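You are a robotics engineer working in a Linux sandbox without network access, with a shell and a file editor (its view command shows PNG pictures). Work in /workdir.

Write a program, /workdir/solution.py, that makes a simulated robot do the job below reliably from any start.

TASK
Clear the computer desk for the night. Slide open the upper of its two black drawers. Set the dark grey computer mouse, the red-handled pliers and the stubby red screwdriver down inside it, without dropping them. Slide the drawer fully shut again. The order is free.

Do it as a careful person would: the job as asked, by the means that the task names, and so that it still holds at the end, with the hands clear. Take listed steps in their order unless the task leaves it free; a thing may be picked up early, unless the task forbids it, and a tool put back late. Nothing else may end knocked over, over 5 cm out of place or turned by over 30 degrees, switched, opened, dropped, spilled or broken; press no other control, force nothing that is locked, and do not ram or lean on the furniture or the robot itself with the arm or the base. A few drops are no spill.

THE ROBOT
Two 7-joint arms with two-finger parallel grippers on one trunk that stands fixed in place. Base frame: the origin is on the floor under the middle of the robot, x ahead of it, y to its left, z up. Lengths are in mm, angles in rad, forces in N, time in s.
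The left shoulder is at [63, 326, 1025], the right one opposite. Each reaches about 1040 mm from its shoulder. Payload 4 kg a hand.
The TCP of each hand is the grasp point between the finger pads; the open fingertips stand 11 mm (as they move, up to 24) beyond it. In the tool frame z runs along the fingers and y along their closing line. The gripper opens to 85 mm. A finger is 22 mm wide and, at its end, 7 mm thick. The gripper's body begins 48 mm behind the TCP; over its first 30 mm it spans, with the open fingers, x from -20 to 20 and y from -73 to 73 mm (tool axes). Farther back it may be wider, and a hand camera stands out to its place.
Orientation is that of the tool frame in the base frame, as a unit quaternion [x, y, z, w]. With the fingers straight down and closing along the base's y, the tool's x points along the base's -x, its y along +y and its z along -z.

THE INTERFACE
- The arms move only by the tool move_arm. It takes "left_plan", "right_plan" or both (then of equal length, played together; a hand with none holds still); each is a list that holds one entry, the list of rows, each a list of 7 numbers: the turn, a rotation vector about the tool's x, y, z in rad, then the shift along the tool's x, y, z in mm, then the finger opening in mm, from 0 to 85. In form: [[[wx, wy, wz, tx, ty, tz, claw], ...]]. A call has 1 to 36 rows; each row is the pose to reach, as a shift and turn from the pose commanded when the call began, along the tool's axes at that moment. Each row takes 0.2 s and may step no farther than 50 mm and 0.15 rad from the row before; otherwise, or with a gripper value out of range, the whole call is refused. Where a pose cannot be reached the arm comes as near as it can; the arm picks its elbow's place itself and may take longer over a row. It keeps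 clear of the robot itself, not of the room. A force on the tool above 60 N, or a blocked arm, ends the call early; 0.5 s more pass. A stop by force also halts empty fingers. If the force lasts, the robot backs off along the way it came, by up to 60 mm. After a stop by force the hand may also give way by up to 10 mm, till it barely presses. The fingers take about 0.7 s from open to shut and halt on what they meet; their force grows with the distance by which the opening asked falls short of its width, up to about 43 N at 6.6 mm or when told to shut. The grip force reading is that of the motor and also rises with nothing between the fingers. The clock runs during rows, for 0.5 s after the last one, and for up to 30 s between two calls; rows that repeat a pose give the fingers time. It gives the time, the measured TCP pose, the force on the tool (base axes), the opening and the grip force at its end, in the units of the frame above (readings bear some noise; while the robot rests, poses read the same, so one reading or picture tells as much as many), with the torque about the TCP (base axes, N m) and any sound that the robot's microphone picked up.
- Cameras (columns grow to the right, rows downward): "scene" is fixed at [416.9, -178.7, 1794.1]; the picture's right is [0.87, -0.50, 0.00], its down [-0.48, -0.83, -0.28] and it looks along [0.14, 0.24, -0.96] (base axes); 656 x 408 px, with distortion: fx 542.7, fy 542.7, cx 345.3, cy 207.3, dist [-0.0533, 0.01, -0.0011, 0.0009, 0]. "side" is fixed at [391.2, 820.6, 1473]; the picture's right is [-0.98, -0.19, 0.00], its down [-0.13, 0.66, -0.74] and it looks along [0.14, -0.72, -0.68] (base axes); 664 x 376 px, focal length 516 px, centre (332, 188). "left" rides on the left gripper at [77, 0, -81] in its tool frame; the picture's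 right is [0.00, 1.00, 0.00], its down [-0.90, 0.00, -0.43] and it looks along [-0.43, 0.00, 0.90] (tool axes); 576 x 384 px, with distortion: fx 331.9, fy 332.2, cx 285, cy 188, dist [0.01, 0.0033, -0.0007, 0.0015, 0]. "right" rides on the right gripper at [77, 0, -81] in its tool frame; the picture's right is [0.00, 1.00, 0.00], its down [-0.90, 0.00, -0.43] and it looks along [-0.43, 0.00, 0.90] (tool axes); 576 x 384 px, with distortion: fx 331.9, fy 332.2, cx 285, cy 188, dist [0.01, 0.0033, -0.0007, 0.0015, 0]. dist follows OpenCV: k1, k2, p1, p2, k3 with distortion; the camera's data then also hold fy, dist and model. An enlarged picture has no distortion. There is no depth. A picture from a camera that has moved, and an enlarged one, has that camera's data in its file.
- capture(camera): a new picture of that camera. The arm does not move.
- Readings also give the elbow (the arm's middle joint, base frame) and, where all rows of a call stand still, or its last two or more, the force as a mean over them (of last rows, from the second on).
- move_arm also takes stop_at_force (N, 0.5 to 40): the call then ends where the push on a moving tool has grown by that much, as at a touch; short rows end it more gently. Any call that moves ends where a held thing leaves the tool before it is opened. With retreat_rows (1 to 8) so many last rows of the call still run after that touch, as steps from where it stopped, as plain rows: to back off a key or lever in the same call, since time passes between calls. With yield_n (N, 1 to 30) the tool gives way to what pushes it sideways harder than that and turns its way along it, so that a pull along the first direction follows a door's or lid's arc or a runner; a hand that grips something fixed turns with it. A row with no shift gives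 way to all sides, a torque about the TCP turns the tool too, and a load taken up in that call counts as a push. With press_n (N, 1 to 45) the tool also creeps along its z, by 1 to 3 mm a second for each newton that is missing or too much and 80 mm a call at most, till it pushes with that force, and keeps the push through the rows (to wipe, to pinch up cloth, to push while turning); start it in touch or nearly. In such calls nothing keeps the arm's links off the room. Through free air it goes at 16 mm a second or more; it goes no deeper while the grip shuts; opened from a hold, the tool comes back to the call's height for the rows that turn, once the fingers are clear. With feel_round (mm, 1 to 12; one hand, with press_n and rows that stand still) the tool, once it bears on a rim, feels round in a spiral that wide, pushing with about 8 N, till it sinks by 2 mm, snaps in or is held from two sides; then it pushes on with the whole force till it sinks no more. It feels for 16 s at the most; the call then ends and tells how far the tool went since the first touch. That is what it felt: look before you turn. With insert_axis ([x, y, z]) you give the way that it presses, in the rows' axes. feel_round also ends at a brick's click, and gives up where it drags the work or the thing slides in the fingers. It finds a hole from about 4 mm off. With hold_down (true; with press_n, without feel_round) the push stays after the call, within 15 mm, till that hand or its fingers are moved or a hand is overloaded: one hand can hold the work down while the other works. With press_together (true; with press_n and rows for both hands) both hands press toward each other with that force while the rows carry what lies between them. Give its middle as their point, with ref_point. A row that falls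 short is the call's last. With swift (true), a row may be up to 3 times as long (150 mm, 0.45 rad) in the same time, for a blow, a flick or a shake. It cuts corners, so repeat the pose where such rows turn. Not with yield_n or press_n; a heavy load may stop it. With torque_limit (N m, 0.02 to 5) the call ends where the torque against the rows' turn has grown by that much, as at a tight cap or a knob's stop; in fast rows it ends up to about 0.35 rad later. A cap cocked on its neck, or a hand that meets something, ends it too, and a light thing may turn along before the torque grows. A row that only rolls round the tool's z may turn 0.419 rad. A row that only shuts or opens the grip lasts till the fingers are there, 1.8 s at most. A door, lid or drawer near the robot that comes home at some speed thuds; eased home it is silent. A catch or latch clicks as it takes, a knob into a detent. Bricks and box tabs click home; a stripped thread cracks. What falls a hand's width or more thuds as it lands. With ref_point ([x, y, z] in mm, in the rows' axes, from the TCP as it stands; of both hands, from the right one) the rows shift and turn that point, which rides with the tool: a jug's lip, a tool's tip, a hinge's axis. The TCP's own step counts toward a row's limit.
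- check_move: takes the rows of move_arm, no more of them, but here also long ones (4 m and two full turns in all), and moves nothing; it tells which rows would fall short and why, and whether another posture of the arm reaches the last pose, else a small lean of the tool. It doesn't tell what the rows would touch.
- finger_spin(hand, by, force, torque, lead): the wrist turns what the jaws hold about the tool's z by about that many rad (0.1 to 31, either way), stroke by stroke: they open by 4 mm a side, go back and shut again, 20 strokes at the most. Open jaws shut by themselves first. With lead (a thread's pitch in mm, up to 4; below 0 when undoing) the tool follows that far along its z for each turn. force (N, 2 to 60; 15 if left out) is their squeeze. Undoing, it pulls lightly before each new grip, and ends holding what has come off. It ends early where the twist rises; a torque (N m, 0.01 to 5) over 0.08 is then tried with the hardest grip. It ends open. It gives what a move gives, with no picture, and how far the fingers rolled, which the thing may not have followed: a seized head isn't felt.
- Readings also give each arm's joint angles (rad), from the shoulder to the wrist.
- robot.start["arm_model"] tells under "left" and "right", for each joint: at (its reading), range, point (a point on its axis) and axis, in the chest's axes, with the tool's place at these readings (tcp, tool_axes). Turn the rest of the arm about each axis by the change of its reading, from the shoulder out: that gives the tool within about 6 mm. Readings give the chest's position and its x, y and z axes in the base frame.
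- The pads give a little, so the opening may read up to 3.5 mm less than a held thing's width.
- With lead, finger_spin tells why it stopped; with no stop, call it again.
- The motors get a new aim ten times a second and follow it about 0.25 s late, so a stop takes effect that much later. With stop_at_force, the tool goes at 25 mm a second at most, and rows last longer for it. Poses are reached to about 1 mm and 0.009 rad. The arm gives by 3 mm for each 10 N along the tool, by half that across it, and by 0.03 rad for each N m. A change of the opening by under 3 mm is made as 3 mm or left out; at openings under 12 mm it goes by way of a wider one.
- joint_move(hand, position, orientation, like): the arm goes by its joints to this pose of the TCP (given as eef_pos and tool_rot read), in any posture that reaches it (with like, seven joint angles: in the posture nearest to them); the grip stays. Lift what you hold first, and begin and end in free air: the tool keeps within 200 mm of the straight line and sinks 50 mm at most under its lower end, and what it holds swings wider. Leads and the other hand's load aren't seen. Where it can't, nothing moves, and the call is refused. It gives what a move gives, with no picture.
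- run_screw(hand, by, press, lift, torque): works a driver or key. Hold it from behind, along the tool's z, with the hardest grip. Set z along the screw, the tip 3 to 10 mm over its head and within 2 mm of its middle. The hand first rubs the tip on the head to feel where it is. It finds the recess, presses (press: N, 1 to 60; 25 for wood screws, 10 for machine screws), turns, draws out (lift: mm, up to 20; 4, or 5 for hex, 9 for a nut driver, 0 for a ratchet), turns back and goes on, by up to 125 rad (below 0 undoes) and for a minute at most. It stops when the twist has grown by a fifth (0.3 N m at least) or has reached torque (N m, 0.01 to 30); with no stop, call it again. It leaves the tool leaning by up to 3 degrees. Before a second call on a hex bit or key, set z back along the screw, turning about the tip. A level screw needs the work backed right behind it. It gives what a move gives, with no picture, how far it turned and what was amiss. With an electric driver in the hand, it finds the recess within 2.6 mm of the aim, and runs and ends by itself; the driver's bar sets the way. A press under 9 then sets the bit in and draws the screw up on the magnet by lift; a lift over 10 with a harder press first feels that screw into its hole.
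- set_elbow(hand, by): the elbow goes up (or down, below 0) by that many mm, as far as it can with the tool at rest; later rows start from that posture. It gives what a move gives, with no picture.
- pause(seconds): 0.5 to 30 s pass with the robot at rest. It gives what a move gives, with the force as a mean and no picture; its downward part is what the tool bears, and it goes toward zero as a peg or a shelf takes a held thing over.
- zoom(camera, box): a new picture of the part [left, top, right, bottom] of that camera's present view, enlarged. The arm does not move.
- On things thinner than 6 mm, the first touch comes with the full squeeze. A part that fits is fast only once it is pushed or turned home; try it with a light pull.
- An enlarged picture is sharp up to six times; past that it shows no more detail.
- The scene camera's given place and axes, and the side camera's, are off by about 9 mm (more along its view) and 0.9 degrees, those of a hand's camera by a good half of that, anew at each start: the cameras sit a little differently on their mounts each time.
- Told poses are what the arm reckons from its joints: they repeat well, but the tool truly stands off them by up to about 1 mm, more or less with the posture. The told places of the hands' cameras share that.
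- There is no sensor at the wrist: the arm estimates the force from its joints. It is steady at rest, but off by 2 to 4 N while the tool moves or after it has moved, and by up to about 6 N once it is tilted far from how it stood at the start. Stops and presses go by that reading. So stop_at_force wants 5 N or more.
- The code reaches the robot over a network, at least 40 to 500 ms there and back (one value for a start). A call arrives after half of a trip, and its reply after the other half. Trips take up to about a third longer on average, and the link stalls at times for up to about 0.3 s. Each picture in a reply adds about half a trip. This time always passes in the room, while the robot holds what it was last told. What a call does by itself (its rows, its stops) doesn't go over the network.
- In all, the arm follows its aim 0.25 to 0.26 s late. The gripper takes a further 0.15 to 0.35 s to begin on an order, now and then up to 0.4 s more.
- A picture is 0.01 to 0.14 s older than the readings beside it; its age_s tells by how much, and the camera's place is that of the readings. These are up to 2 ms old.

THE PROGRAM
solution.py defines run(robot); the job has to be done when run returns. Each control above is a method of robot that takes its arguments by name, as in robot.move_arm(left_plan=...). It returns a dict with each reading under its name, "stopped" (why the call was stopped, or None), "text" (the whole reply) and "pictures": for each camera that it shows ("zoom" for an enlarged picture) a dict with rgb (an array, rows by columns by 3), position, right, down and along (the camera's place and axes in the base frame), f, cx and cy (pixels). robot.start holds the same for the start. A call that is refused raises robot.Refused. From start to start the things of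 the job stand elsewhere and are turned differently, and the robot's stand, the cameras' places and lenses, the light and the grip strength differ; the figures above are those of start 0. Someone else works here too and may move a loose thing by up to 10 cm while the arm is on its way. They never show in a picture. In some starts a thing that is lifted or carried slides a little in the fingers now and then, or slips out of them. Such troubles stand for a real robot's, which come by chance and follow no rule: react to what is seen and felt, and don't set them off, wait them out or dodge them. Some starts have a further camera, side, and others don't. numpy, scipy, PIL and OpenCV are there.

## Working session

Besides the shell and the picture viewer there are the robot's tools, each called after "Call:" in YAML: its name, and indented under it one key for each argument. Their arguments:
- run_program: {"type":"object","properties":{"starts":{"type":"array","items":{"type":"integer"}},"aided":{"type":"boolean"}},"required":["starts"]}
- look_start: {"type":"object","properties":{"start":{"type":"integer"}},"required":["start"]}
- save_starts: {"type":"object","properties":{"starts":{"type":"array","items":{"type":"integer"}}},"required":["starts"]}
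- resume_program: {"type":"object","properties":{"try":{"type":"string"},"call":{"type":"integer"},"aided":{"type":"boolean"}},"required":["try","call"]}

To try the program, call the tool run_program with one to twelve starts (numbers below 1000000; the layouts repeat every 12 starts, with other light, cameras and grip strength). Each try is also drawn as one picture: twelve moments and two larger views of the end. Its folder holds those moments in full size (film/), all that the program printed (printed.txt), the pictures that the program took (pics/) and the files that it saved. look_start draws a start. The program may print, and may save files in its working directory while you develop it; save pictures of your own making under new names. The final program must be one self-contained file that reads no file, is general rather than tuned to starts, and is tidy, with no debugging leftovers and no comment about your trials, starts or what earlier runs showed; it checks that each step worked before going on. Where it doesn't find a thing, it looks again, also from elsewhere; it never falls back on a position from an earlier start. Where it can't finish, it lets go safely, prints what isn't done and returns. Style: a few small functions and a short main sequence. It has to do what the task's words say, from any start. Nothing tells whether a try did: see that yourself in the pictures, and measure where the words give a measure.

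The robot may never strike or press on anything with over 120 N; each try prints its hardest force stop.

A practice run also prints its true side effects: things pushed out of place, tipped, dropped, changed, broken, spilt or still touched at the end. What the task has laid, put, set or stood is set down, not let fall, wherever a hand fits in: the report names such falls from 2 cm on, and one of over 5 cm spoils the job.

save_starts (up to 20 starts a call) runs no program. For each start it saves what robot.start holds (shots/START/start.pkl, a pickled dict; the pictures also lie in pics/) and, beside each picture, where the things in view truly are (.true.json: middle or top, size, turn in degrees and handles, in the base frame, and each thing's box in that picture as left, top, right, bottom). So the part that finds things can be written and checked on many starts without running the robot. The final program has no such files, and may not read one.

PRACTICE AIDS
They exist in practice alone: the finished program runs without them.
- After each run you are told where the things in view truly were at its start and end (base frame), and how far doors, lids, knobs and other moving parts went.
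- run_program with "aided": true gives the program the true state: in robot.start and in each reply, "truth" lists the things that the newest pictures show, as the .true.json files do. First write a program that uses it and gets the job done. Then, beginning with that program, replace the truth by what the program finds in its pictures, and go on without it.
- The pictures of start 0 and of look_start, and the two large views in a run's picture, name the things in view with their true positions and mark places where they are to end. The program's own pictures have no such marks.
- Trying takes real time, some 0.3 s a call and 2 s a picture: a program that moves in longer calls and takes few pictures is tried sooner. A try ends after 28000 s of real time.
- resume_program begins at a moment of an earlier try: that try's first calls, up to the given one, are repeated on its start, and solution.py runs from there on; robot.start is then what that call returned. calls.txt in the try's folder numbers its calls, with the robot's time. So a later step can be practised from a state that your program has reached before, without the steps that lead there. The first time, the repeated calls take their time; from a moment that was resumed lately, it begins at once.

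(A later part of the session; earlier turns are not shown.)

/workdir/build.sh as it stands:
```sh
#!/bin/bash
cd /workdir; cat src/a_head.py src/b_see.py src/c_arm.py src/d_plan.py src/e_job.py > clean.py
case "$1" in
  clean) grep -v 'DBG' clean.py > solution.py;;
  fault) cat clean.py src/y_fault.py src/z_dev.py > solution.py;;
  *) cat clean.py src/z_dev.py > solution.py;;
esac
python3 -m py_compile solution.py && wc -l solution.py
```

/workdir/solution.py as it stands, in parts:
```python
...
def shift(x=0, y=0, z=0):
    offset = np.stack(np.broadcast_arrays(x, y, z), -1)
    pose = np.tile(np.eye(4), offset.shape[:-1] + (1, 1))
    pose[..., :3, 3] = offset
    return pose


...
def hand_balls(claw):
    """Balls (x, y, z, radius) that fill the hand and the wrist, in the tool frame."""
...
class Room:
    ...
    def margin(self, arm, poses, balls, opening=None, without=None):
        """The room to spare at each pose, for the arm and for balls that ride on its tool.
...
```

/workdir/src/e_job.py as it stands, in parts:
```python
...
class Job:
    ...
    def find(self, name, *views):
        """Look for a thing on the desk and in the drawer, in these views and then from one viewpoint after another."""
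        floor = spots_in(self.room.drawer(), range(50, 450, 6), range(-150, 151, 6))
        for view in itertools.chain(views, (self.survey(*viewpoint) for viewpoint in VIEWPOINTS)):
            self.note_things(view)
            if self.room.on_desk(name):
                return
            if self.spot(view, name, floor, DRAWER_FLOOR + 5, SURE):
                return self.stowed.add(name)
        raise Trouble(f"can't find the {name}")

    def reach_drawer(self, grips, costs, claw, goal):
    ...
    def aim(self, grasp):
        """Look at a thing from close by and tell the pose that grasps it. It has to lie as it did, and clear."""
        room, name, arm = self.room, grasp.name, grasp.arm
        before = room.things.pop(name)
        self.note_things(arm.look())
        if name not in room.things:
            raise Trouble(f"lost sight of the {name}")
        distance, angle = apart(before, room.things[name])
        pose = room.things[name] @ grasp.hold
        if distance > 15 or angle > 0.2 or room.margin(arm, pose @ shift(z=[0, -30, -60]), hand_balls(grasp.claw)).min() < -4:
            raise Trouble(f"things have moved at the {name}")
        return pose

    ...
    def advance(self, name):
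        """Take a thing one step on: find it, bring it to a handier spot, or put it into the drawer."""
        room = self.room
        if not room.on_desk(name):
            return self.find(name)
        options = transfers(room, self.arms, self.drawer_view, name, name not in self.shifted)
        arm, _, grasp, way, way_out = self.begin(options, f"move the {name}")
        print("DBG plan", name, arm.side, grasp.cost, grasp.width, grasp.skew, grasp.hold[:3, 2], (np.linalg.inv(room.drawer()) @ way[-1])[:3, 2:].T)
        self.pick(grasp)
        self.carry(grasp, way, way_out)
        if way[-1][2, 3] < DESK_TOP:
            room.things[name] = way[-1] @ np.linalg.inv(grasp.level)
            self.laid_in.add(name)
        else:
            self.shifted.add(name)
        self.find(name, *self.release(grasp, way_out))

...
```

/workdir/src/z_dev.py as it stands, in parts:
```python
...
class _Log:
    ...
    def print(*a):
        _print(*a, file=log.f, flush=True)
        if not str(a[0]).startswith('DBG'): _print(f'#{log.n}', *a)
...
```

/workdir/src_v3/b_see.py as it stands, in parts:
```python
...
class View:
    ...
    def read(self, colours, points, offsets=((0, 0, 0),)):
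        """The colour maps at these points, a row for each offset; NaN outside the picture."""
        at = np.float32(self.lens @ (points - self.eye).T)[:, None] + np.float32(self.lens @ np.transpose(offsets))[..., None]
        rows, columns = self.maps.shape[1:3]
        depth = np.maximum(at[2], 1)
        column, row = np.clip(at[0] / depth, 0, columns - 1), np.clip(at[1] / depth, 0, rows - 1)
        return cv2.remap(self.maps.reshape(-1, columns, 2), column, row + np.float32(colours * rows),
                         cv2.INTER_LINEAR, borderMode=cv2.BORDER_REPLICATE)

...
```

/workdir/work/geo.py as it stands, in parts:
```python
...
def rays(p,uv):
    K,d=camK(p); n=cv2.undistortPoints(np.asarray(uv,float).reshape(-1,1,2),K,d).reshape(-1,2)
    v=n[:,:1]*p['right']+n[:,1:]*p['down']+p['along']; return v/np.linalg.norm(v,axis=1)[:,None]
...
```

```bash
cd /workdir; python3 - <<'E'
def sub(f,a,b):
    s=open(f).read(); assert s.count(a)==1,(f,a,s.count(a)); open(f,'w').write(s.replace(a,b))
sub('src/b_see.py','''        at = np.float32(self.lens @ (points - self.eye).T)[:, None] + np.float32(self.lens @ np.transpose(offsets))[..., None]
''','''        rays, steps = np.float32(self.lens @ (points - self.eye).T), np.float32(self.lens @ np.transpose(offsets))
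        at = rays[:, None] + steps[..., None]
''')
sub('src/e_job.py','''        if distance > 15 or angle > 0.2 or room.margin(arm, pose @ shift(z=[0, -30, -60]), hand_balls(grasp.claw)).min() < -4:
''','''        margin = room.margin(arm, pose @ shift(z=[0, -30, -60]), hand_balls(grasp.claw)).min()
        if distance > 15 or angle > 0.2 or margin < -4:
''')
sub('src/e_job.py','''                return self.stowed.add(name)
''','''                self.stowed.add(name)
                return
''')
sub('src/e_job.py','''            return self.find(name)
        options''','''            self.find(name)
            return
        options''')
E
./build.sh clean; awk 'length>122' solution.py; python3 - <<'E'
import ast,re
s=open('/workdir/solution.py').read(); t=ast.parse(s)
names=[n.name for n in ast.walk(t) if isinstance(n,(ast.FunctionDef,ast.ClassDef))]
names+=[x.id for n in t.body if isinstance(n,ast.Assign) for tg in n.targets for x in ast.walk(tg) if isinstance(x,ast.Name)]
names+=[a.asname or a.name for n in t.body if isinstance(n,(ast.Import,ast.ImportFrom)) for a in n.names]
print('used once only:',[n for n in names if len(re.findall(r'\b'+n+r'\b',s))<2])
print([l.strip() for l in s.split('\n') if '#' in l])
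E
cp solution.py final_candidate_1.py; md5sum solution.py
```

```text
874 solution.py
                cv2.circle(view.maps[RED], (int(x / depth), int(y / depth)), int(self.focus * (radius + 15) / depth), 0, -1)
        whole, *single = (np.nansum(part, 1) / np.maximum(np.isfinite(part).sum(1), 0.8 * part.shape[1]) for part in parts)
used once only: ['run']
['# ---------------------------------------------------------------- geometry', '# ---------------------------------------------------------------- seeing', '# The most distinctive thing comes first.', '# ---------------------------------------------------------------- moving', '# ---------------------------------------------------------------- planning', '# Boxes (x from, x to, y from, y to, z from, z to) in the frames of the desk, the drawer and the robot.', '(3, 600, -212, 870, 720, MAT_TOP),  # desk top', '(3, 600, -212, -188, 0, 720),  # side panel', '(20, 600, 172, 870, 0, 720),  # cabinet wall and keyboard tray', '(36, 240, 74, 570, 750, 784),  # keyboard', '(110, 470, 90, 570, 750, 803),  # leads', '(380, 600, -15, 570, 750, 1300),  # monitor', '(180, 600, 560, 870, 750, 1300),  # computer', '(-200, 900, -1500, -520, 0, 900)]  # workbench', '# Balls (x, y, z, radius) that fill each thing, in its own frame.', '# Where a thing can be gripped: place on it, height, width, cost.', '# ---------------------------------------------------------------- the job', "# Where a hand looks from: x, y and z in the desk's frame, and its lean from straight down."]
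1ef74112a1a2ad7567e616e7cfcd87a4  solution.py
```

Call:
run_program:
  starts: [4800,15013,27026,139035,250048,361061,472074,583087,694100,805113,916126,999131]

```text
start 4800: the program ran to its end; ended at 314 s after 148 calls; force stops 0; side effects: none; picture: runs/018_start4800/film.png
truly, at the start (base frame, mm): desk upper drawer middle [902.0, 95.0, 542.0], slid to 0.0 (shut 0.0, open 362.0); computer mouse middle [820.0, 20.0, 770.0], turned 0.0 degrees; pliers middle [836.0, 126.0, 762.0], turned 0.0 degrees; stubby screwdriver middle [893.0, -50.0, 769.0], turned 168.0 degrees; keyboard enter key middle [874.0, 361.0, 774.0], slid to -0.0 (shut 0.0, open 3.0); loose cable tie middle [799.0, 79.0, 754.0]; pliers' moving handle middle [817.0, 71.0, 764.0], turned to -0.0 degrees (shut 0.0, open 25.0); computer keyboard middle [863.0, 413.0, 765.0], turned -92.0 degrees; loose data lead middle [958.0, 334.0, 778.0]
truly, at the end (base frame, mm): desk upper drawer middle [902.0, 95.0, 542.0], slid to 0.0 (shut 0.0, open 362.0); computer mouse middle [1017.0, 192.0, 487.0], turned 42.0 degrees; pliers middle [974.0, 88.0, 492.0], turned -22.0 degrees; stubby screwdriver middle [1091.0, 35.0, 486.0], turned 168.0 degrees
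truly, parts that move: desk upper drawer slides from 0 (shut) to 362 (open) mm: 0 at the start, 0 to 346.2 on the way, 0 at the end; keyboard enter key slides from 0 (shut) to 3 (open) mm: -0 at the start, -0 to -0 on the way, -0 at the end; pliers' moving handle turns from 0 (shut) to 25 (open) degrees: -0 at the start, -0 to -0 on the way, 0 at the end; desk lower drawer slides from 0 (shut) to 362 (open) mm: 0 at the start, 0 to 0 on the way, 0 at the end
Done.

start 15013: the program ran to its end; ended at 368 s after 145 calls; force stops 0; side effects: none; picture: runs/018_start15013/film.png
truly, at the start (base frame, mm): desk upper drawer middle [952.0, 45.0, 542.0], slid to 0.0 (shut 0.0, open 362.0); computer mouse middle [870.0, -30.0, 770.0], turned 0.0 degrees; pliers middle [886.0, 76.0, 762.0], turned 0.0 degrees; stubby screwdriver middle [918.0, -133.0, 769.0], turned -169.0 degrees
truly, at the end (base frame, mm): desk upper drawer middle [952.0, 45.0, 542.0], slid to 0.0 (shut 0.0, open 362.0); computer mouse middle [1120.0, -12.0, 496.0], turned -8.0 degrees; pliers middle [1118.0, 150.0, 483.0], turned 24.0 degrees; stubby screwdriver middle [967.0, 120.0, 499.0], turned -108.0 degrees
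truly, parts that move: desk upper drawer slides from 0 (shut) to 362 (open) mm: 0 at the start, 0 to 342.5 on the way, 0 at the end; pliers' moving handle turns from 0 (shut) to 25 (open) degrees: -0 at the start, -0 to 0.1 on the way, 0 at the end; desk lower drawer slides from 0 (shut) to 362 (open) mm: 0 at the start, 0 to 0 on the way, 0 at the end; keyboard enter key slides from 0 (shut) to 3 (open) mm: -0 at the start, -0 to -0 on the way, -0 at the end; monitor power button slides from 0 (shut) to 3 (open) mm: -0 at the start, -0 to -0 on the way, -0 at the end
Done.

start 27026: the program ran to its end; ended at 352 s after 145 calls; force stops 0; side effects: none; picture: runs/018_start27026/film.png
truly, at the start (base frame, mm): desk upper drawer middle [952.0, 45.0, 542.0], slid to 0.0 (shut 0.0, open 362.0); computer mouse middle [870.0, -30.0, 770.0], turned 0.0 degrees; pliers middle [886.0, 76.0, 762.0], turned 0.0 degrees; stubby screwdriver middle [844.0, -122.0, 769.0], turned 174.0 degrees
truly, at the end (base frame, mm): desk upper drawer middle [952.0, 45.0, 542.0], slid to 0.0 (shut 0.0, open 362.0); computer mouse middle [1120.0, 8.0, 495.0], turned 1.0 degrees; pliers middle [1114.0, 154.0, 482.0], turned 25.0 degrees; stubby screwdriver middle [930.0, -19.0, 499.0], turned 121.0 degrees
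truly, parts that move: desk upper drawer slides from 0 (shut) to 362 (open) mm: 0 at the start, 0 to 345.5 on the way, 0 at the end; pliers' moving handle turns from 0 (shut) to 25 (open) degrees: -0 at the start, -0 to -0 on the way, -0 at the end; desk lower drawer slides from 0 (shut) to 362 (open) mm: 0 at the start, 0 to 0 on the way, 0 at the end; keyboard enter key slides from 0 (shut) to 3 (open) mm: -0 at the start, -0 to -0 on the way, -0 at the end; monitor power button slides from 0 (shut) to 3 (open) mm: -0 at the start, -0 to -0 on the way, -0 at the end
Done.

start 139035: the program ran to its end; ended at 421 s after 167 calls; force stops 0; side effects: none; picture: runs/018_start139035/film.png
truly, at the start (base frame, mm): desk upper drawer middle [952.0, -5.0, 542.0], slid to 0.0 (shut 0.0, open 362.0); computer mouse middle [870.0, -80.0, 770.0], turned 0.0 degrees; pliers middle [886.0, 26.0, 762.0], turned 0.0 degrees; stubby screwdriver middle [982.0, -172.0, 769.0], turned 78.0 degrees
truly, at the end (base frame, mm): desk upper drawer middle [952.0, -5.0, 542.0], slid to 0.0 (shut 0.0, open 362.0); computer mouse middle [1087.0, 78.0, 487.0], turned 24.0 degrees; pliers middle [1131.0, -34.0, 485.0], turned -4.0 degrees; stubby screwdriver middle [985.0, 74.0, 499.0], turned 52.0 degrees
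truly, parts that move: desk upper drawer slides from 0 (shut) to 362 (open) mm: 0 at the start, 0 to 344.6 on the way, 0 at the end; pliers' moving handle turns from 0 (shut) to 25 (open) degrees: -0 at the start, -0 to 0.7 on the way, 0.7 at the end; desk lower drawer slides from 0 (shut) to 362 (open) mm: 0 at the start, 0 to 0 on the way, 0 at the end; keyboard enter key slides from 0 (shut) to 3 (open) mm: -0 at the start, -0 to -0 on the way, -0 at the end
Done.

start 250048: the program ran to its end; ended at 340 s after 145 calls; force stops 0; side effects: none; picture: runs/018_start250048/film.png
truly, at the start (base frame, mm): desk upper drawer middle [952.0, 95.0, 542.0], slid to 0.0 (shut 0.0, open 362.0); computer mouse middle [870.0, 20.0, 770.0], turned 0.0 degrees; pliers middle [886.0, 126.0, 762.0], turned 0.0 degrees; stubby screwdriver middle [916.0, -62.0, 769.0], turned 28.0 degrees
truly, at the end (base frame, mm): desk upper drawer middle [952.0, 95.0, 542.0], slid to 0.0 (shut 0.0, open 362.0); computer mouse middle [1125.0, 32.0, 495.0], turned -7.0 degrees; pliers middle [1097.0, 188.0, 489.0], turned 16.0 degrees; stubby screwdriver middle [969.0, 172.0, 499.0], turned 62.0 degrees
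truly, parts that move: desk upper drawer slides from 0 (shut) to 362 (open) mm: 0 at the start, 0 to 341.2 on the way, 0 at the end; pliers' moving handle turns from 0 (shut) to 25 (open) degrees: -0 at the start, -0 to 0.4 on the way, 0 at the end; desk lower drawer slides from 0 (shut) to 362 (open) mm: 0 at the start, 0 to 0 on the way, 0 at the end; keyboard enter key slides from 0 (shut) to 3 (open) mm: -0 at the start, -0 to -0 on the way, -0 at the end
Done.

start 361061: the program ran to its end; ended at 329 s after 148 calls; force stops 0; side effects: none; picture: runs/018_start361061/film.png
truly, at the start (base frame, mm): desk upper drawer middle [902.0, 45.0, 542.0], slid to 0.0 (shut 0.0, open 362.0); computer mouse middle [820.0, -30.0, 770.0], turned 0.0 degrees; pliers middle [836.0, 76.0, 762.0], turned 0.0 degrees; stubby screwdriver middle [808.0, -122.0, 769.0], turned 9.0 degrees; loose cable tie middle [799.0, 29.0, 754.0]; pliers' moving handle middle [817.0, 21.0, 764.0], turned to -0.0 degrees (shut 0.0, open 25.0); keyboard enter key middle [874.0, 311.0, 774.0], slid to -0.0 (shut 0.0, open 3.0)
truly, at the end (base frame, mm): desk upper drawer middle [902.0, 45.0, 542.0], slid to 0.0 (shut 0.0, open 362.0); computer mouse middle [995.0, 147.0, 495.0], turned 48.0 degrees; pliers middle [970.0, 38.0, 492.0], turned -16.0 degrees; stubby screwdriver middle [869.0, 150.0, 487.0], turned 38.0 degrees
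truly, parts that move: desk upper drawer slides from 0 (shut) to 362 (open) mm: 0 at the start, 0 to 343.7 on the way, 0 at the end; pliers' moving handle turns from 0 (shut) to 25 (open) degrees: -0 at the start, -0 to 0.1 on the way, 0.1 at the end; keyboard enter key slides from 0 (shut) to 3 (open) mm: -0 at the start, -0 to -0 on the way, -0 at the end; desk lower drawer slides from 0 (shut) to 362 (open) mm: 0 at the start, 0 to 0 on the way, 0 at the end; monitor power button slides from 0 (shut) to 3 (open) mm: -0 at the start, -0 to -0 on the way, -0 at the end
Done.

start 472074: the program ran to its end; ended at 364 s after 148 calls; force stops 0; side effects: none; picture: runs/018_start472074/film.png
truly, at the start (base frame, mm): desk upper drawer middle [902.0, 45.0, 542.0], slid to 0.0 (shut 0.0, open 362.0); computer mouse middle [820.0, -30.0, 770.0], turned 0.0 degrees; pliers middle [836.0, 76.0, 762.0], turned 0.0 degrees; stubby screwdriver middle [813.0, -113.0, 769.0], turned -145.0 degrees; loose cable tie middle [799.0, 29.0, 754.0]; pliers' moving handle middle [817.0, 21.0, 764.0], turned to -0.0 degrees (shut 0.0, open 25.0); mouse mat middle [859.0, -30.0, 751.0], turned 0.0 degrees
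truly, at the end (base frame, mm): desk upper drawer middle [902.0, 45.0, 542.0], slid to 0.0 (shut 0.0, open 362.0); computer mouse middle [1015.0, 124.0, 494.0], turned 23.0 degrees; pliers middle [971.0, 39.0, 492.0], turned -15.0 degrees; stubby screwdriver middle [895.0, 119.0, 499.0], turned -140.0 degrees
truly, parts that move: desk upper drawer slides from 0 (shut) to 362 (open) mm: 0 at the start, 0 to 341.2 on the way, 0 at the end; pliers' moving handle turns from 0 (shut) to 25 (open) degrees: -0 at the start, -0 to -0 on the way, -0 at the end; keyboard enter key slides from 0 (shut) to 3 (open) mm: -0 at the start, -0 to -0 on the way, -0 at the end; desk lower drawer slides from 0 (shut) to 362 (open) mm: 0 at the start, 0 to 0 on the way, 0 at the end
Done.

start 583087: the program ran to its end; ended at 379 s after 146 calls; force stops 0; side effects: none; picture: runs/018_start583087/film.png
truly, at the start (base frame, mm): desk upper drawer middle [641.0, 634.0, 542.0], slid to 0.0 (shut 0.0, open 362.0); computer mouse middle [637.0, 523.0, 770.0], turned 45.0 degrees; pliers middle [847.0, 602.0, 759.0], turned -153.0 degrees; stubby screwdriver middle [700.0, 474.0, 769.0], turned 45.0 degrees; loose cable tie middle [580.0, 550.0, 754.0]; mouse mat middle [664.0, 551.0, 751.0], turned 45.0 degrees; loose cable tie middle [645.0, 680.0, 754.0]; loose cable tie middle [675.0, 636.0, 754.0]; keyboard enter key middle [433.0, 803.0, 774.0], slid to -0.0 (shut 0.0, open 3.0); loose data lead middle [512.0, 843.0, 778.0]; computer keyboard middle [389.0, 832.0, 765.0], turned -47.0 degrees; video plug middle [542.0, 876.0, 758.0], turned 15.0 degrees; pliers' moving handle middle [840.0, 659.0, 759.0], turned to -0.0 degrees (shut 0.0, open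 25.0)
truly, at the end (base frame, mm): desk upper drawer middle [641.0, 634.0, 542.0], slid to 0.0 (shut 0.0, open 362.0); computer mouse middle [650.0, 536.0, 487.0], turned 9.0 degrees; pliers middle [673.0, 620.0, 492.0], turned 158.0 degrees; stubby screwdriver middle [645.0, 771.0, 491.0], turned 102.0 degrees; loose cable tie middle [580.0, 550.0, 754.0]; mouse mat middle [664.0, 551.0, 751.0], turned 45.0 degrees; loose cable tie middle [675.0, 636.0, 754.0]; loose cable tie middle [645.0, 680.0, 754.0]; keyboard enter key middle [433.0, 803.0, 774.0], slid to -0.0 (shut 0.0, open 3.0); loose data lead middle [512.0, 843.0, 778.0]; computer keyboard middle [389.0, 832.0, 765.0], turned -47.0 degrees; video plug middle [542.0, 876.0, 758.0], turned 15.0 degrees
truly, parts that move: desk upper drawer slides from 0 (shut) to 362 (open) mm: 0 at the start, 0 to 303.5 on the way, 0 at the end; keyboard enter key slides from 0 (shut) to 3 (open) mm: -0 at the start, -0 to -0 on the way, -0 at the end; pliers' moving handle turns from 0 (shut) to 25 (open) degrees: -0 at the start, -0 to -0 on the way, -0 at the end; desk lower drawer slides from 0 (shut) to 362 (open) mm: 0 at the start, 0 to 0 on the way, 0 at the end; monitor power button slides from 0 (shut) to 3 (open) mm: -0 at the start, -0 to -0 on the way, -0 at the end
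Done.

start 694100: the program ran to its end; ended at 387 s after 167 calls; force stops 0; side effects: none; picture: runs/018_start694100/film.png
truly, at the start (base frame, mm): desk upper drawer middle [952.0, 45.0, 542.0], slid to 0.0 (shut 0.0, open 362.0); computer mouse middle [870.0, -30.0, 770.0], turned 0.0 degrees; pliers middle [886.0, 76.0, 762.0], turned 0.0 degrees; stubby screwdriver middle [957.0, -115.0, 769.0], turned -28.0 degrees
truly, at the end (base frame, mm): desk upper drawer middle [952.0, 45.0, 542.0], slid to 0.0 (shut 0.0, open 362.0); computer mouse middle [1120.0, 8.0, 495.0], turned 2.0 degrees; pliers middle [1097.0, 152.0, 484.0], turned 24.0 degrees; stubby screwdriver middle [901.0, -44.0, 484.0], turned -72.0 degrees
truly, parts that move: desk upper drawer slides from 0 (shut) to 362 (open) mm: 0 at the start, 0 to 341.6 on the way, 0 at the end; pliers' moving handle turns from 0 (shut) to 25 (open) degrees: -0 at the start, -0 to 0.1 on the way, 0.1 at the end; desk lower drawer slides from 0 (shut) to 362 (open) mm: 0 at the start, 0 to 0 on the way, 0 at the end; keyboard enter key slides from 0 (shut) to 3 (open) mm: -0 at the start, -0 to -0 on the way, -0 at the end
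Done.

start 805113: the program ran to its end; ended at 406 s after 167 calls; force stops 0; side effects: none; picture: runs/018_start805113/film.png
truly, at the start (base frame, mm): desk upper drawer middle [952.0, 95.0, 542.0], slid to 0.0 (shut 0.0, open 362.0); computer mouse middle [870.0, 20.0, 770.0], turned 0.0 degrees; pliers middle [886.0, 126.0, 762.0], turned 0.0 degrees; stubby screwdriver middle [929.0, -68.0, 769.0], turned -92.0 degrees
truly, at the end (base frame, mm): desk upper drawer middle [952.0, 95.0, 542.0], slid to 0.0 (shut 0.0, open 362.0); computer mouse middle [1082.0, 172.0, 487.0], turned 25.0 degrees; pliers middle [1035.0, 97.0, 492.0], turned -39.0 degrees; stubby screwdriver middle [931.0, 150.0, 499.0], turned -91.0 degrees
truly, parts that move: desk upper drawer slides from 0 (shut) to 362 (open) mm: 0 at the start, 0 to 340.7 on the way, 0 at the end; pliers' moving handle turns from 0 (shut) to 25 (open) degrees: -0 at the start, -0 to -0 on the way, -0 at the end; desk lower drawer slides from 0 (shut) to 362 (open) mm: 0 at the start, 0 to 0 on the way, 0 at the end; keyboard enter key slides from 0 (shut) to 3 (open) mm: -0 at the start, -0 to -0 on the way, -0 at the end
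Done.

start 916126: the program ran to its end; ended at 385 s after 170 calls; force stops 0; side effects: none; picture: runs/018_start916126/film.png
truly, at the start (base frame, mm): desk upper drawer middle [902.0, 45.0, 542.0], slid to 0.0 (shut 0.0, open 362.0); computer mouse middle [820.0, -30.0, 770.0], turned 0.0 degrees; pliers middle [836.0, 76.0, 762.0], turned 0.0 degrees; stubby screwdriver middle [862.0, -121.0, 769.0], turned -83.0 degrees; loose cable tie middle [799.0, 29.0, 754.0]; pliers' moving handle middle [817.0, 21.0, 764.0], turned to -0.0 degrees (shut 0.0, open 25.0); keyboard enter key middle [874.0, 311.0, 774.0], slid to -0.0 (shut 0.0, open 3.0); mouse mat middle [859.0, -30.0, 751.0], turned 0.0 degrees
truly, at the end (base frame, mm): desk upper drawer middle [902.0, 45.0, 542.0], slid to 0.0 (shut 0.0, open 362.0); computer mouse middle [1038.0, 132.0, 487.0], turned 25.0 degrees; pliers middle [973.0, 41.0, 492.0], turned -15.0 degrees; stubby screwdriver middle [827.0, 4.0, 490.0], turned -110.0 degrees
truly, parts that move: desk upper drawer slides from 0 (shut) to 362 (open) mm: 0 at the start, 0 to 345.4 on the way, 0 at the end; pliers' moving handle turns from 0 (shut) to 25 (open) degrees: -0 at the start, -0 to 0.1 on the way, 0 at the end; keyboard enter key slides from 0 (shut) to 3 (open) mm: -0 at the start, -0 to -0 on the way, -0 at the end; desk lower drawer slides from 0 (shut) to 362 (open) mm: 0 at the start, 0 to 0 on the way, 0 at the end; monitor power button slides from 0 (shut) to 3 (open) mm: -0 at the start, -0 to -0 on the way, -0 at the end
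Done.

start 999131: the program ran to its end; ended at 345 s after 145 calls; force stops 0; side effects: none; picture: runs/018_start999131/film.png
truly, at the start (base frame, mm): desk upper drawer middle [952.0, 45.0, 542.0], slid to 0.0 (shut 0.0, open 362.0); computer mouse middle [870.0, -30.0, 770.0], turned 0.0 degrees; pliers middle [886.0, 76.0, 762.0], turned 0.0 degrees; stubby screwdriver middle [850.0, -119.0, 769.0], turned 130.0 degrees
truly, at the end (base frame, mm): desk upper drawer middle [952.0, 45.0, 542.0], slid to 0.0 (shut 0.0, open 362.0); computer mouse middle [1129.0, -18.0, 495.0], turned -7.0 degrees; pliers middle [1099.0, 147.0, 488.0], turned 24.0 degrees; stubby screwdriver middle [916.0, -42.0, 489.0], turned 78.0 degrees
truly, parts that move: desk upper drawer slides from 0 (shut) to 362 (open) mm: 0 at the start, 0 to 344.8 on the way, 0 at the end; pliers' moving handle turns from 0 (shut) to 25 (open) degrees: -0 at the start, -0 to 0.2 on the way, 0 at the end; desk lower drawer slides from 0 (shut) to 362 (open) mm: 0 at the start, 0 to 0 on the way, 0 at the end; keyboard enter key slides from 0 (shut) to 3 (open) mm: -0 at the start, -0 to -0 on the way, -0 at the end; monitor power button slides from 0 (shut) to 3 (open) mm: -0 at the start, -0 to -0 on the way, -0 at the end
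Done.
```

View /workdir/runs/018_start583087/film.png

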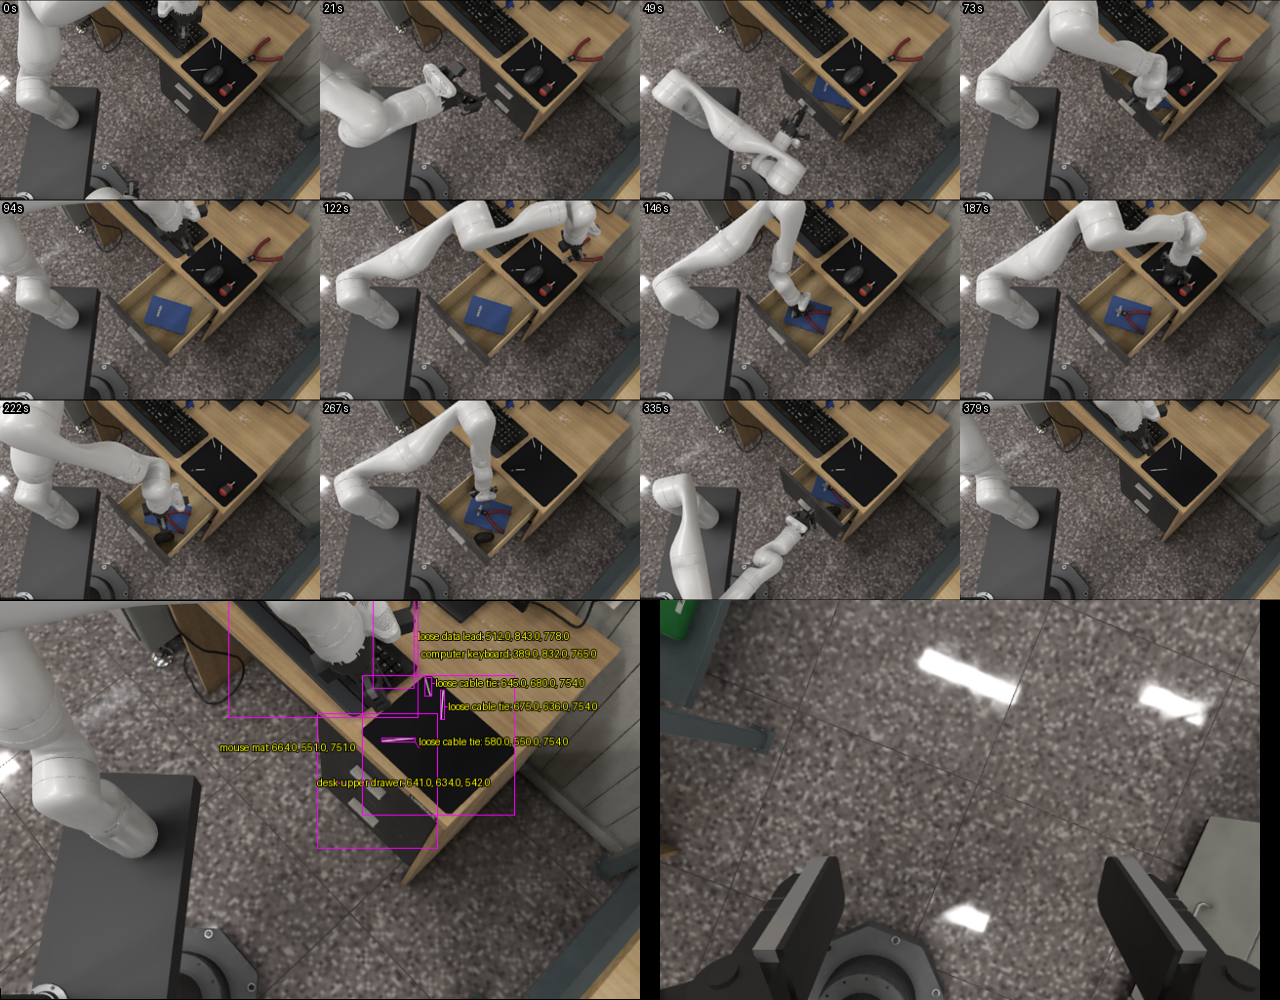

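View /workdir/runs/018_start139035/film.png

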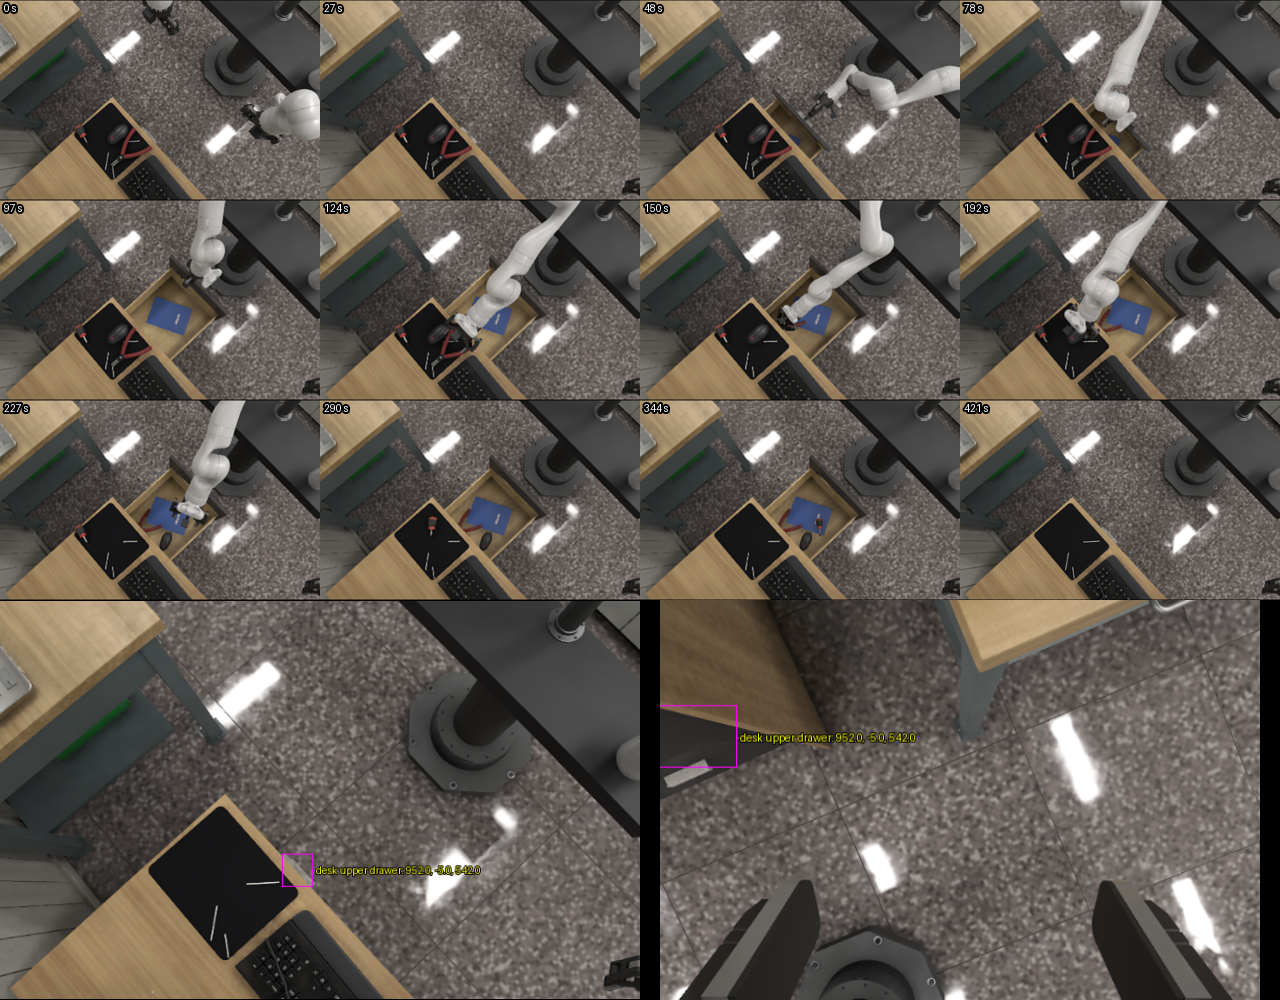

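Call:
run_program:
  starts: [1200,2401,3602,4803,6004,7205,8406,9607,10808,12009,13210,14411]

```text
start 1200: the program ran to its end; ended at 321 s after 148 calls; force stops 0; side effects: none; picture: runs/019_start1200/film.png
truly, at the start (base frame, mm): desk upper drawer middle [902.0, 95.0, 542.0], slid to 0.0 (shut 0.0, open 362.0); computer mouse middle [820.0, 20.0, 770.0], turned 0.0 degrees; pliers middle [836.0, 126.0, 762.0], turned 0.0 degrees; stubby screwdriver middle [893.0, -50.0, 769.0], turned 168.0 degrees; loose cable tie middle [799.0, 79.0, 754.0]; pliers' moving handle middle [817.0, 71.0, 764.0], turned to -0.0 degrees (shut 0.0, open 25.0)
truly, at the end (base frame, mm): desk upper drawer middle [902.0, 95.0, 542.0], slid to 0.0 (shut 0.0, open 362.0); computer mouse middle [996.0, 195.0, 495.0], turned 50.0 degrees; pliers middle [969.0, 81.0, 492.0], turned -8.0 degrees; stubby screwdriver middle [1054.0, 112.0, 489.0], turned -170.0 degrees
truly, parts that move: desk upper drawer slides from 0 (shut) to 362 (open) mm: 0 at the start, 0 to 345.1 on the way, 0 at the end; pliers' moving handle turns from 0 (shut) to 25 (open) degrees: -0 at the start, -0 to 1.1 on the way, 0.9 at the end; keyboard enter key slides from 0 (shut) to 3 (open) mm: -0 at the start, -0 to -0 on the way, -0 at the end; desk lower drawer slides from 0 (shut) to 362 (open) mm: 0 at the start, 0 to 0 on the way, 0 at the end; monitor power button slides from 0 (shut) to 3 (open) mm: -0 at the start, -0 to -0 on the way, -0 at the end
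Done.

start 2401: the program ran to its end; ended at 348 s after 145 calls; force stops 0; side effects: none; picture: runs/019_start2401/film.png
truly, at the start (base frame, mm): desk upper drawer middle [952.0, 45.0, 542.0], slid to 0.0 (shut 0.0, open 362.0); computer mouse middle [870.0, -30.0, 770.0], turned 0.0 degrees; pliers middle [886.0, 76.0, 762.0], turned 0.0 degrees; stubby screwdriver middle [918.0, -133.0, 769.0], turned -169.0 degrees
truly, at the end (base frame, mm): desk upper drawer middle [952.0, 45.0, 542.0], slid to 0.0 (shut 0.0, open 362.0); computer mouse middle [1122.0, -7.0, 495.0], turned -8.0 degrees; pliers middle [1098.0, 153.0, 484.0], turned 33.0 degrees; stubby screwdriver middle [990.0, 50.0, 499.0], turned -116.0 degrees
truly, parts that move: desk upper drawer slides from 0 (shut) to 362 (open) mm: 0 at the start, 0 to 343.2 on the way, 0 at the end; pliers' moving handle turns from 0 (shut) to 25 (open) degrees: -0 at the start, -0 to 0.1 on the way, 0 at the end; desk lower drawer slides from 0 (shut) to 362 (open) mm: 0 at the start, 0 to 0 on the way, 0 at the end; keyboard enter key slides from 0 (shut) to 3 (open) mm: -0 at the start, -0 to -0 on the way, -0 at the end
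Done.

start 3602: the program ran to its end; ended at 332 s after 145 calls; force stops 0; side effects: none; picture: runs/019_start3602/film.png
truly, at the start (base frame, mm): desk upper drawer middle [952.0, 45.0, 542.0], slid to 0.0 (shut 0.0, open 362.0); computer mouse middle [870.0, -30.0, 770.0], turned 0.0 degrees; pliers middle [886.0, 76.0, 762.0], turned 0.0 degrees; stubby screwdriver middle [844.0, -122.0, 769.0], turned 174.0 degrees
truly, at the end (base frame, mm): desk upper drawer middle [952.0, 45.0, 542.0], slid to 0.0 (shut 0.0, open 362.0); computer mouse middle [1123.0, -6.0, 495.0], turned -7.0 degrees; pliers middle [1116.0, 158.0, 482.0], turned 25.0 degrees; stubby screwdriver middle [917.0, -43.0, 487.0], turned 123.0 degrees
truly, parts that move: desk upper drawer slides from 0 (shut) to 362 (open) mm: 0 at the start, 0 to 346.4 on the way, 0 at the end; pliers' moving handle turns from 0 (shut) to 25 (open) degrees: -0 at the start, -0 to -0 on the way, -0 at the end; desk lower drawer slides from 0 (shut) to 362 (open) mm: 0 at the start, 0 to 0 on the way, 0 at the end; keyboard enter key slides from 0 (shut) to 3 (open) mm: -0 at the start, -0 to -0 on the way, -0 at the end
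Done.

start 4803: the program ran to its end; ended at 370 s after 167 calls; force stops 0; side effects: none; picture: runs/019_start4803/film.png
truly, at the start (base frame, mm): desk upper drawer middle [952.0, -5.0, 542.0], slid to 0.0 (shut 0.0, open 362.0); computer mouse middle [870.0, -80.0, 770.0], turned 0.0 degrees; pliers middle [886.0, 26.0, 762.0], turned 0.0 degrees; stubby screwdriver middle [982.0, -172.0, 769.0], turned 78.0 degrees
truly, at the end (base frame, mm): desk upper drawer middle [952.0, -5.0, 542.0], slid to 0.0 (shut 0.0, open 362.0); computer mouse middle [1119.0, -56.0, 495.0], turned -16.0 degrees; pliers middle [1100.0, 108.0, 479.0], turned 24.0 degrees; stubby screwdriver middle [967.0, 75.0, 499.0], turned 57.0 degrees
truly, parts that move: desk upper drawer slides from 0 (shut) to 362 (open) mm: 0 at the start, 0 to 340.1 on the way, 0 at the end; pliers' moving handle turns from 0 (shut) to 25 (open) degrees: -0 at the start, -0 to -0 on the way, 0 at the end; desk lower drawer slides from 0 (shut) to 362 (open) mm: 0 at the start, 0 to 0 on the way, 0 at the end; keyboard enter key slides from 0 (shut) to 3 (open) mm: -0 at the start, -0 to -0 on the way, -0 at the end; monitor power button slides from 0 (shut) to 3 (open) mm: -0 at the start, -0 to -0 on the way, -0 at the end
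Done.

start 6004: the program ran to its end; ended at 330 s after 145 calls; force stops 0; side effects: none; picture: runs/019_start6004/film.png
truly, at the start (base frame, mm): desk upper drawer middle [952.0, 95.0, 542.0], slid to 0.0 (shut 0.0, open 362.0); computer mouse middle [870.0, 20.0, 770.0], turned 0.0 degrees; pliers middle [886.0, 126.0, 762.0], turned 0.0 degrees; stubby screwdriver middle [916.0, -62.0, 769.0], turned 28.0 degrees; keyboard enter key middle [924.0, 361.0, 774.0], slid to -0.0 (shut 0.0, open 3.0)
truly, at the end (base frame, mm): desk upper drawer middle [952.0, 95.0, 542.0], slid to 0.0 (shut 0.0, open 362.0); computer mouse middle [1124.0, 37.0, 495.0], turned -6.0 degrees; pliers middle [1101.0, 205.0, 479.0], turned 23.0 degrees; stubby screwdriver middle [968.0, 179.0, 499.0], turned 65.0 degrees
truly, parts that move: desk upper drawer slides from 0 (shut) to 362 (open) mm: 0 at the start, 0 to 340.9 on the way, 0 at the end; keyboard enter key slides from 0 (shut) to 3 (open) mm: -0 at the start, -0 to -0 on the way, -0 at the end; pliers' moving handle turns from 0 (shut) to 25 (open) degrees: -0 at the start, -0 to 0.1 on the way, 0 at the end; desk lower drawer slides from 0 (shut) to 362 (open) mm: 0 at the start, 0 to 0 on the way, 0 at the end
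Done.

start 7205: the program ran to its end; ended at 334 s after 148 calls; force stops 0; side effects: none; picture: runs/019_start7205/film.png
truly, at the start (base frame, mm): desk upper drawer middle [902.0, 45.0, 542.0], slid to 0.0 (shut 0.0, open 362.0); computer mouse middle [820.0, -30.0, 770.0], turned 0.0 degrees; pliers middle [836.0, 76.0, 762.0], turned 0.0 degrees; stubby screwdriver middle [808.0, -122.0, 769.0], turned 9.0 degrees; loose cable tie middle [799.0, 29.0, 754.0]; pliers' moving handle middle [817.0, 21.0, 764.0], turned to -0.0 degrees (shut 0.0, open 25.0)
truly, at the end (base frame, mm): desk upper drawer middle [902.0, 45.0, 542.0], slid to 0.0 (shut 0.0, open 362.0); computer mouse middle [996.0, 146.0, 494.0], turned 63.0 degrees; pliers middle [974.0, 40.0, 492.0], turned -15.0 degrees; stubby screwdriver middle [883.0, 162.0, 484.0], turned 38.0 degrees
truly, parts that move: desk upper drawer slides from 0 (shut) to 362 (open) mm: 0 at the start, 0 to 346.7 on the way, 0 at the end; pliers' moving handle turns from 0 (shut) to 25 (open) degrees: -0 at the start, -0 to -0 on the way, -0 at the end; keyboard enter key slides from 0 (shut) to 3 (open) mm: -0 at the start, -0 to -0 on the way, -0 at the end; desk lower drawer slides from 0 (shut) to 362 (open) mm: 0 at the start, 0 to 0 on the way, 0 at the end; monitor power button slides from 0 (shut) to 3 (open) mm: -0 at the start, -0 to -0 on the way, -0 at the end
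Done.

start 8406: the program ran to its end; ended at 327 s after 148 calls; force stops 0; side effects: none; picture: runs/019_start8406/film.png
truly, at the start (base frame, mm): desk upper drawer middle [902.0, 45.0, 542.0], slid to 0.0 (shut 0.0, open 362.0); computer mouse middle [820.0, -30.0, 770.0], turned 0.0 degrees; pliers middle [836.0, 76.0, 762.0], turned 0.0 degrees; stubby screwdriver middle [813.0, -113.0, 769.0], turned -145.0 degrees
truly, at the end (base frame, mm): desk upper drawer middle [902.0, 45.0, 542.0], slid to 0.0 (shut 0.0, open 362.0); computer mouse middle [1017.0, 103.0, 495.0], turned 4.0 degrees; pliers middle [969.0, 36.0, 492.0], turned -15.0 degrees; stubby screwdriver middle [881.0, 118.0, 499.0], turned -134.0 degrees
truly, parts that move: desk upper drawer slides from 0 (shut) to 362 (open) mm: 0 at the start, 0 to 340.8 on the way, 0 at the end; pliers' moving handle turns from 0 (shut) to 25 (open) degrees: -0 at the start, -0 to -0 on the way, -0 at the end; keyboard enter key slides from 0 (shut) to 3 (open) mm: -0 at the start, -0 to -0 on the way, -0 at the end; desk lower drawer slides from 0 (shut) to 362 (open) mm: 0 at the start, 0 to 0 on the way, 0 at the end
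Done.

start 9607: the program ran to its end; ended at 318 s after 146 calls; force stops 0; side effects: none; picture: runs/019_start9607/film.png
truly, at the start (base frame, mm): desk upper drawer middle [641.0, 634.0, 542.0], slid to 0.0 (shut 0.0, open 362.0); computer mouse middle [637.0, 523.0, 770.0], turned 45.0 degrees; pliers middle [847.0, 602.0, 759.0], turned -153.0 degrees; stubby screwdriver middle [700.0, 474.0, 769.0], turned 45.0 degrees; loose cable tie middle [580.0, 550.0, 754.0]; keyboard enter key middle [433.0, 803.0, 774.0], slid to -0.0 (shut 0.0, open 3.0); mouse mat middle [664.0, 551.0, 751.0], turned 45.0 degrees; computer keyboard middle [389.0, 832.0, 765.0], turned -47.0 degrees; loose cable tie middle [645.0, 680.0, 754.0]
truly, at the end (base frame, mm): desk upper drawer middle [641.0, 634.0, 542.0], slid to 0.0 (shut 0.0, open 362.0); computer mouse middle [601.0, 664.0, 500.0], turned 46.0 degrees; pliers middle [718.0, 611.0, 492.0], turned -129.0 degrees; stubby screwdriver middle [664.0, 767.0, 491.0], turned 56.0 degrees; loose cable tie middle [580.0, 550.0, 754.0]; mouse mat middle [664.0, 551.0, 751.0], turned 45.0 degrees; loose cable tie middle [675.0, 636.0, 754.0]; loose cable tie middle [645.0, 680.0, 754.0]; keyboard enter key middle [433.0, 803.0, 774.0], slid to -0.0 (shut 0.0, open 3.0); loose data lead middle [512.0, 843.0, 778.0]; computer keyboard middle [389.0, 832.0, 765.0], turned -47.0 degrees; video plug middle [542.0, 876.0, 758.0], turned 15.0 degrees
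truly, parts that move: desk upper drawer slides from 0 (shut) to 362 (open) mm: 0 at the start, 0 to 311.1 on the way, 0 at the end; keyboard enter key slides from 0 (shut) to 3 (open) mm: -0 at the start, -0 to -0 on the way, -0 at the end; pliers' moving handle turns from 0 (shut) to 25 (open) degrees: -0 at the start, -0 to -0 on the way, 0 at the end; desk lower drawer slides from 0 (shut) to 362 (open) mm: 0 at the start, 0 to 0 on the way, 0 at the end
Done.

start 10808: the program ran to its end; ended at 364 s after 167 calls; force stops 0; side effects: none; picture: runs/019_start10808/film.png
truly, at the start (base frame, mm): desk upper drawer middle [952.0, 45.0, 542.0], slid to 0.0 (shut 0.0, open 362.0); computer mouse middle [870.0, -30.0, 770.0], turned 0.0 degrees; pliers middle [886.0, 76.0, 762.0], turned 0.0 degrees; stubby screwdriver middle [957.0, -115.0, 769.0], turned -28.0 degrees
truly, at the end (base frame, mm): desk upper drawer middle [952.0, 45.0, 542.0], slid to 0.0 (shut 0.0, open 362.0); computer mouse middle [1124.0, 13.0, 494.0], turned 8.0 degrees; pliers middle [1096.0, 145.0, 489.0], turned 17.0 degrees; stubby screwdriver middle [902.0, -44.0, 484.0], turned -72.0 degrees
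truly, parts that move: desk upper drawer slides from 0 (shut) to 362 (open) mm: 0 at the start, 0 to 341.1 on the way, 0 at the end; pliers' moving handle turns from 0 (shut) to 25 (open) degrees: -0 at the start, -0 to -0 on the way, 0 at the end; desk lower drawer slides from 0 (shut) to 362 (open) mm: 0 at the start, 0 to 0 on the way, 0 at the end; keyboard enter key slides from 0 (shut) to 3 (open) mm: -0 at the start, -0 to -0 on the way, -0 at the end; monitor power button slides from 0 (shut) to 3 (open) mm: -0 at the start, -0 to -0 on the way, -0 at the end
Done.

start 12009: the program ran to its end; ended at 380 s after 167 calls; force stops 0; side effects: none; picture: runs/019_start12009/film.png
truly, at the start (base frame, mm): desk upper drawer middle [952.0, 95.0, 542.0], slid to 0.0 (shut 0.0, open 362.0); computer mouse middle [870.0, 20.0, 770.0], turned 0.0 degrees; pliers middle [886.0, 126.0, 762.0], turned 0.0 degrees; stubby screwdriver middle [929.0, -68.0, 769.0], turned -92.0 degrees; loose cable tie middle [849.0, 79.0, 754.0]; pliers' moving handle middle [867.0, 71.0, 764.0], turned to -0.0 degrees (shut 0.0, open 25.0)
truly, at the end (base frame, mm): desk upper drawer middle [952.0, 95.0, 542.0], slid to 0.0 (shut 0.0, open 362.0); computer mouse middle [1121.0, 34.0, 496.0], turned -7.0 degrees; pliers middle [1094.0, 187.0, 489.0], turned 17.0 degrees; stubby screwdriver middle [950.0, 148.0, 499.0], turned -91.0 degrees
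truly, parts that move: desk upper drawer slides from 0 (shut) to 362 (open) mm: 0 at the start, 0 to 341.5 on the way, 0 at the end; pliers' moving handle turns from 0 (shut) to 25 (open) degrees: -0 at the start, -0 to -0 on the way, 0 at the end; desk lower drawer slides from 0 (shut) to 362 (open) mm: 0 at the start, 0 to 0 on the way, 0 at the end; keyboard enter key slides from 0 (shut) to 3 (open) mm: -0 at the start, -0 to -0 on the way, -0 at the end
Done.

start 13210: the program ran to its end; ended at 436 s after 170 calls; force stops 0; side effects: none; picture: runs/019_start13210/film.png
truly, at the start (base frame, mm): desk upper drawer middle [902.0, 45.0, 542.0], slid to 0.0 (shut 0.0, open 362.0); computer mouse middle [820.0, -30.0, 770.0], turned 0.0 degrees; pliers middle [836.0, 76.0, 762.0], turned 0.0 degrees; stubby screwdriver middle [862.0, -121.0, 769.0], turned -83.0 degrees
truly, at the end (base frame, mm): desk upper drawer middle [902.0, 45.0, 542.0], slid to 0.0 (shut 0.0, open 362.0); computer mouse middle [1017.0, 130.0, 494.0], turned 24.0 degrees; pliers middle [971.0, 41.0, 492.0], turned -15.0 degrees; stubby screwdriver middle [1048.0, 49.0, 486.0], turned -41.0 degrees
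truly, parts that move: desk upper drawer slides from 0 (shut) to 362 (open) mm: 0 at the start, 0 to 340.8 on the way, 0 at the end; pliers' moving handle turns from 0 (shut) to 25 (open) degrees: -0 at the start, -0 to -0 on the way, -0 at the end; keyboard enter key slides from 0 (shut) to 3 (open) mm: -0 at the start, -0 to -0 on the way, -0 at the end; desk lower drawer slides from 0 (shut) to 362 (open) mm: 0 at the start, 0 to 0 on the way, 0 at the end; monitor power button slides from 0 (shut) to 3 (open) mm: -0 at the start, -0 to -0 on the way, -0 at the end
Done.

start 14411: the program ran to its end; ended at 326 s after 145 calls; force stops 0; side effects: none; picture: runs/019_start14411/film.png
truly, at the start (base frame, mm): desk upper drawer middle [952.0, 45.0, 542.0], slid to 0.0 (shut 0.0, open 362.0); computer mouse middle [870.0, -30.0, 770.0], turned 0.0 degrees; pliers middle [886.0, 76.0, 762.0], turned 0.0 degrees; stubby screwdriver middle [850.0, -119.0, 769.0], turned 130.0 degrees; keyboard enter key middle [924.0, 311.0, 774.0], slid to -0.0 (shut 0.0, open 3.0); computer keyboard middle [913.0, 363.0, 765.0], turned -92.0 degrees; pliers' moving handle middle [867.0, 21.0, 764.0], turned to -0.0 degrees (shut 0.0, open 25.0)
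truly, at the end (base frame, mm): desk upper drawer middle [952.0, 45.0, 542.0], slid to 0.0 (shut 0.0, open 362.0); computer mouse middle [1129.0, -4.0, 495.0], turned -12.0 degrees; pliers middle [1097.0, 142.0, 489.0], turned 17.0 degrees; stubby screwdriver middle [914.0, -38.0, 489.0], turned 82.0 degrees
truly, parts that move: desk upper drawer slides from 0 (shut) to 362 (open) mm: 0 at the start, 0 to 345.5 on the way, 0 at the end; keyboard enter key slides from 0 (shut) to 3 (open) mm: -0 at the start, -0 to -0 on the way, -0 at the end; pliers' moving handle turns from 0 (shut) to 25 (open) degrees: -0 at the start, -0 to -0 on the way, 0 at the end; desk lower drawer slides from 0 (shut) to 362 (open) mm: 0 at the start, 0 to 0 on the way, 0 at the end; monitor power button slides from 0 (shut) to 3 (open) mm: -0 at the start, -0 to -0 on the way, -0 at the end
Done.
```

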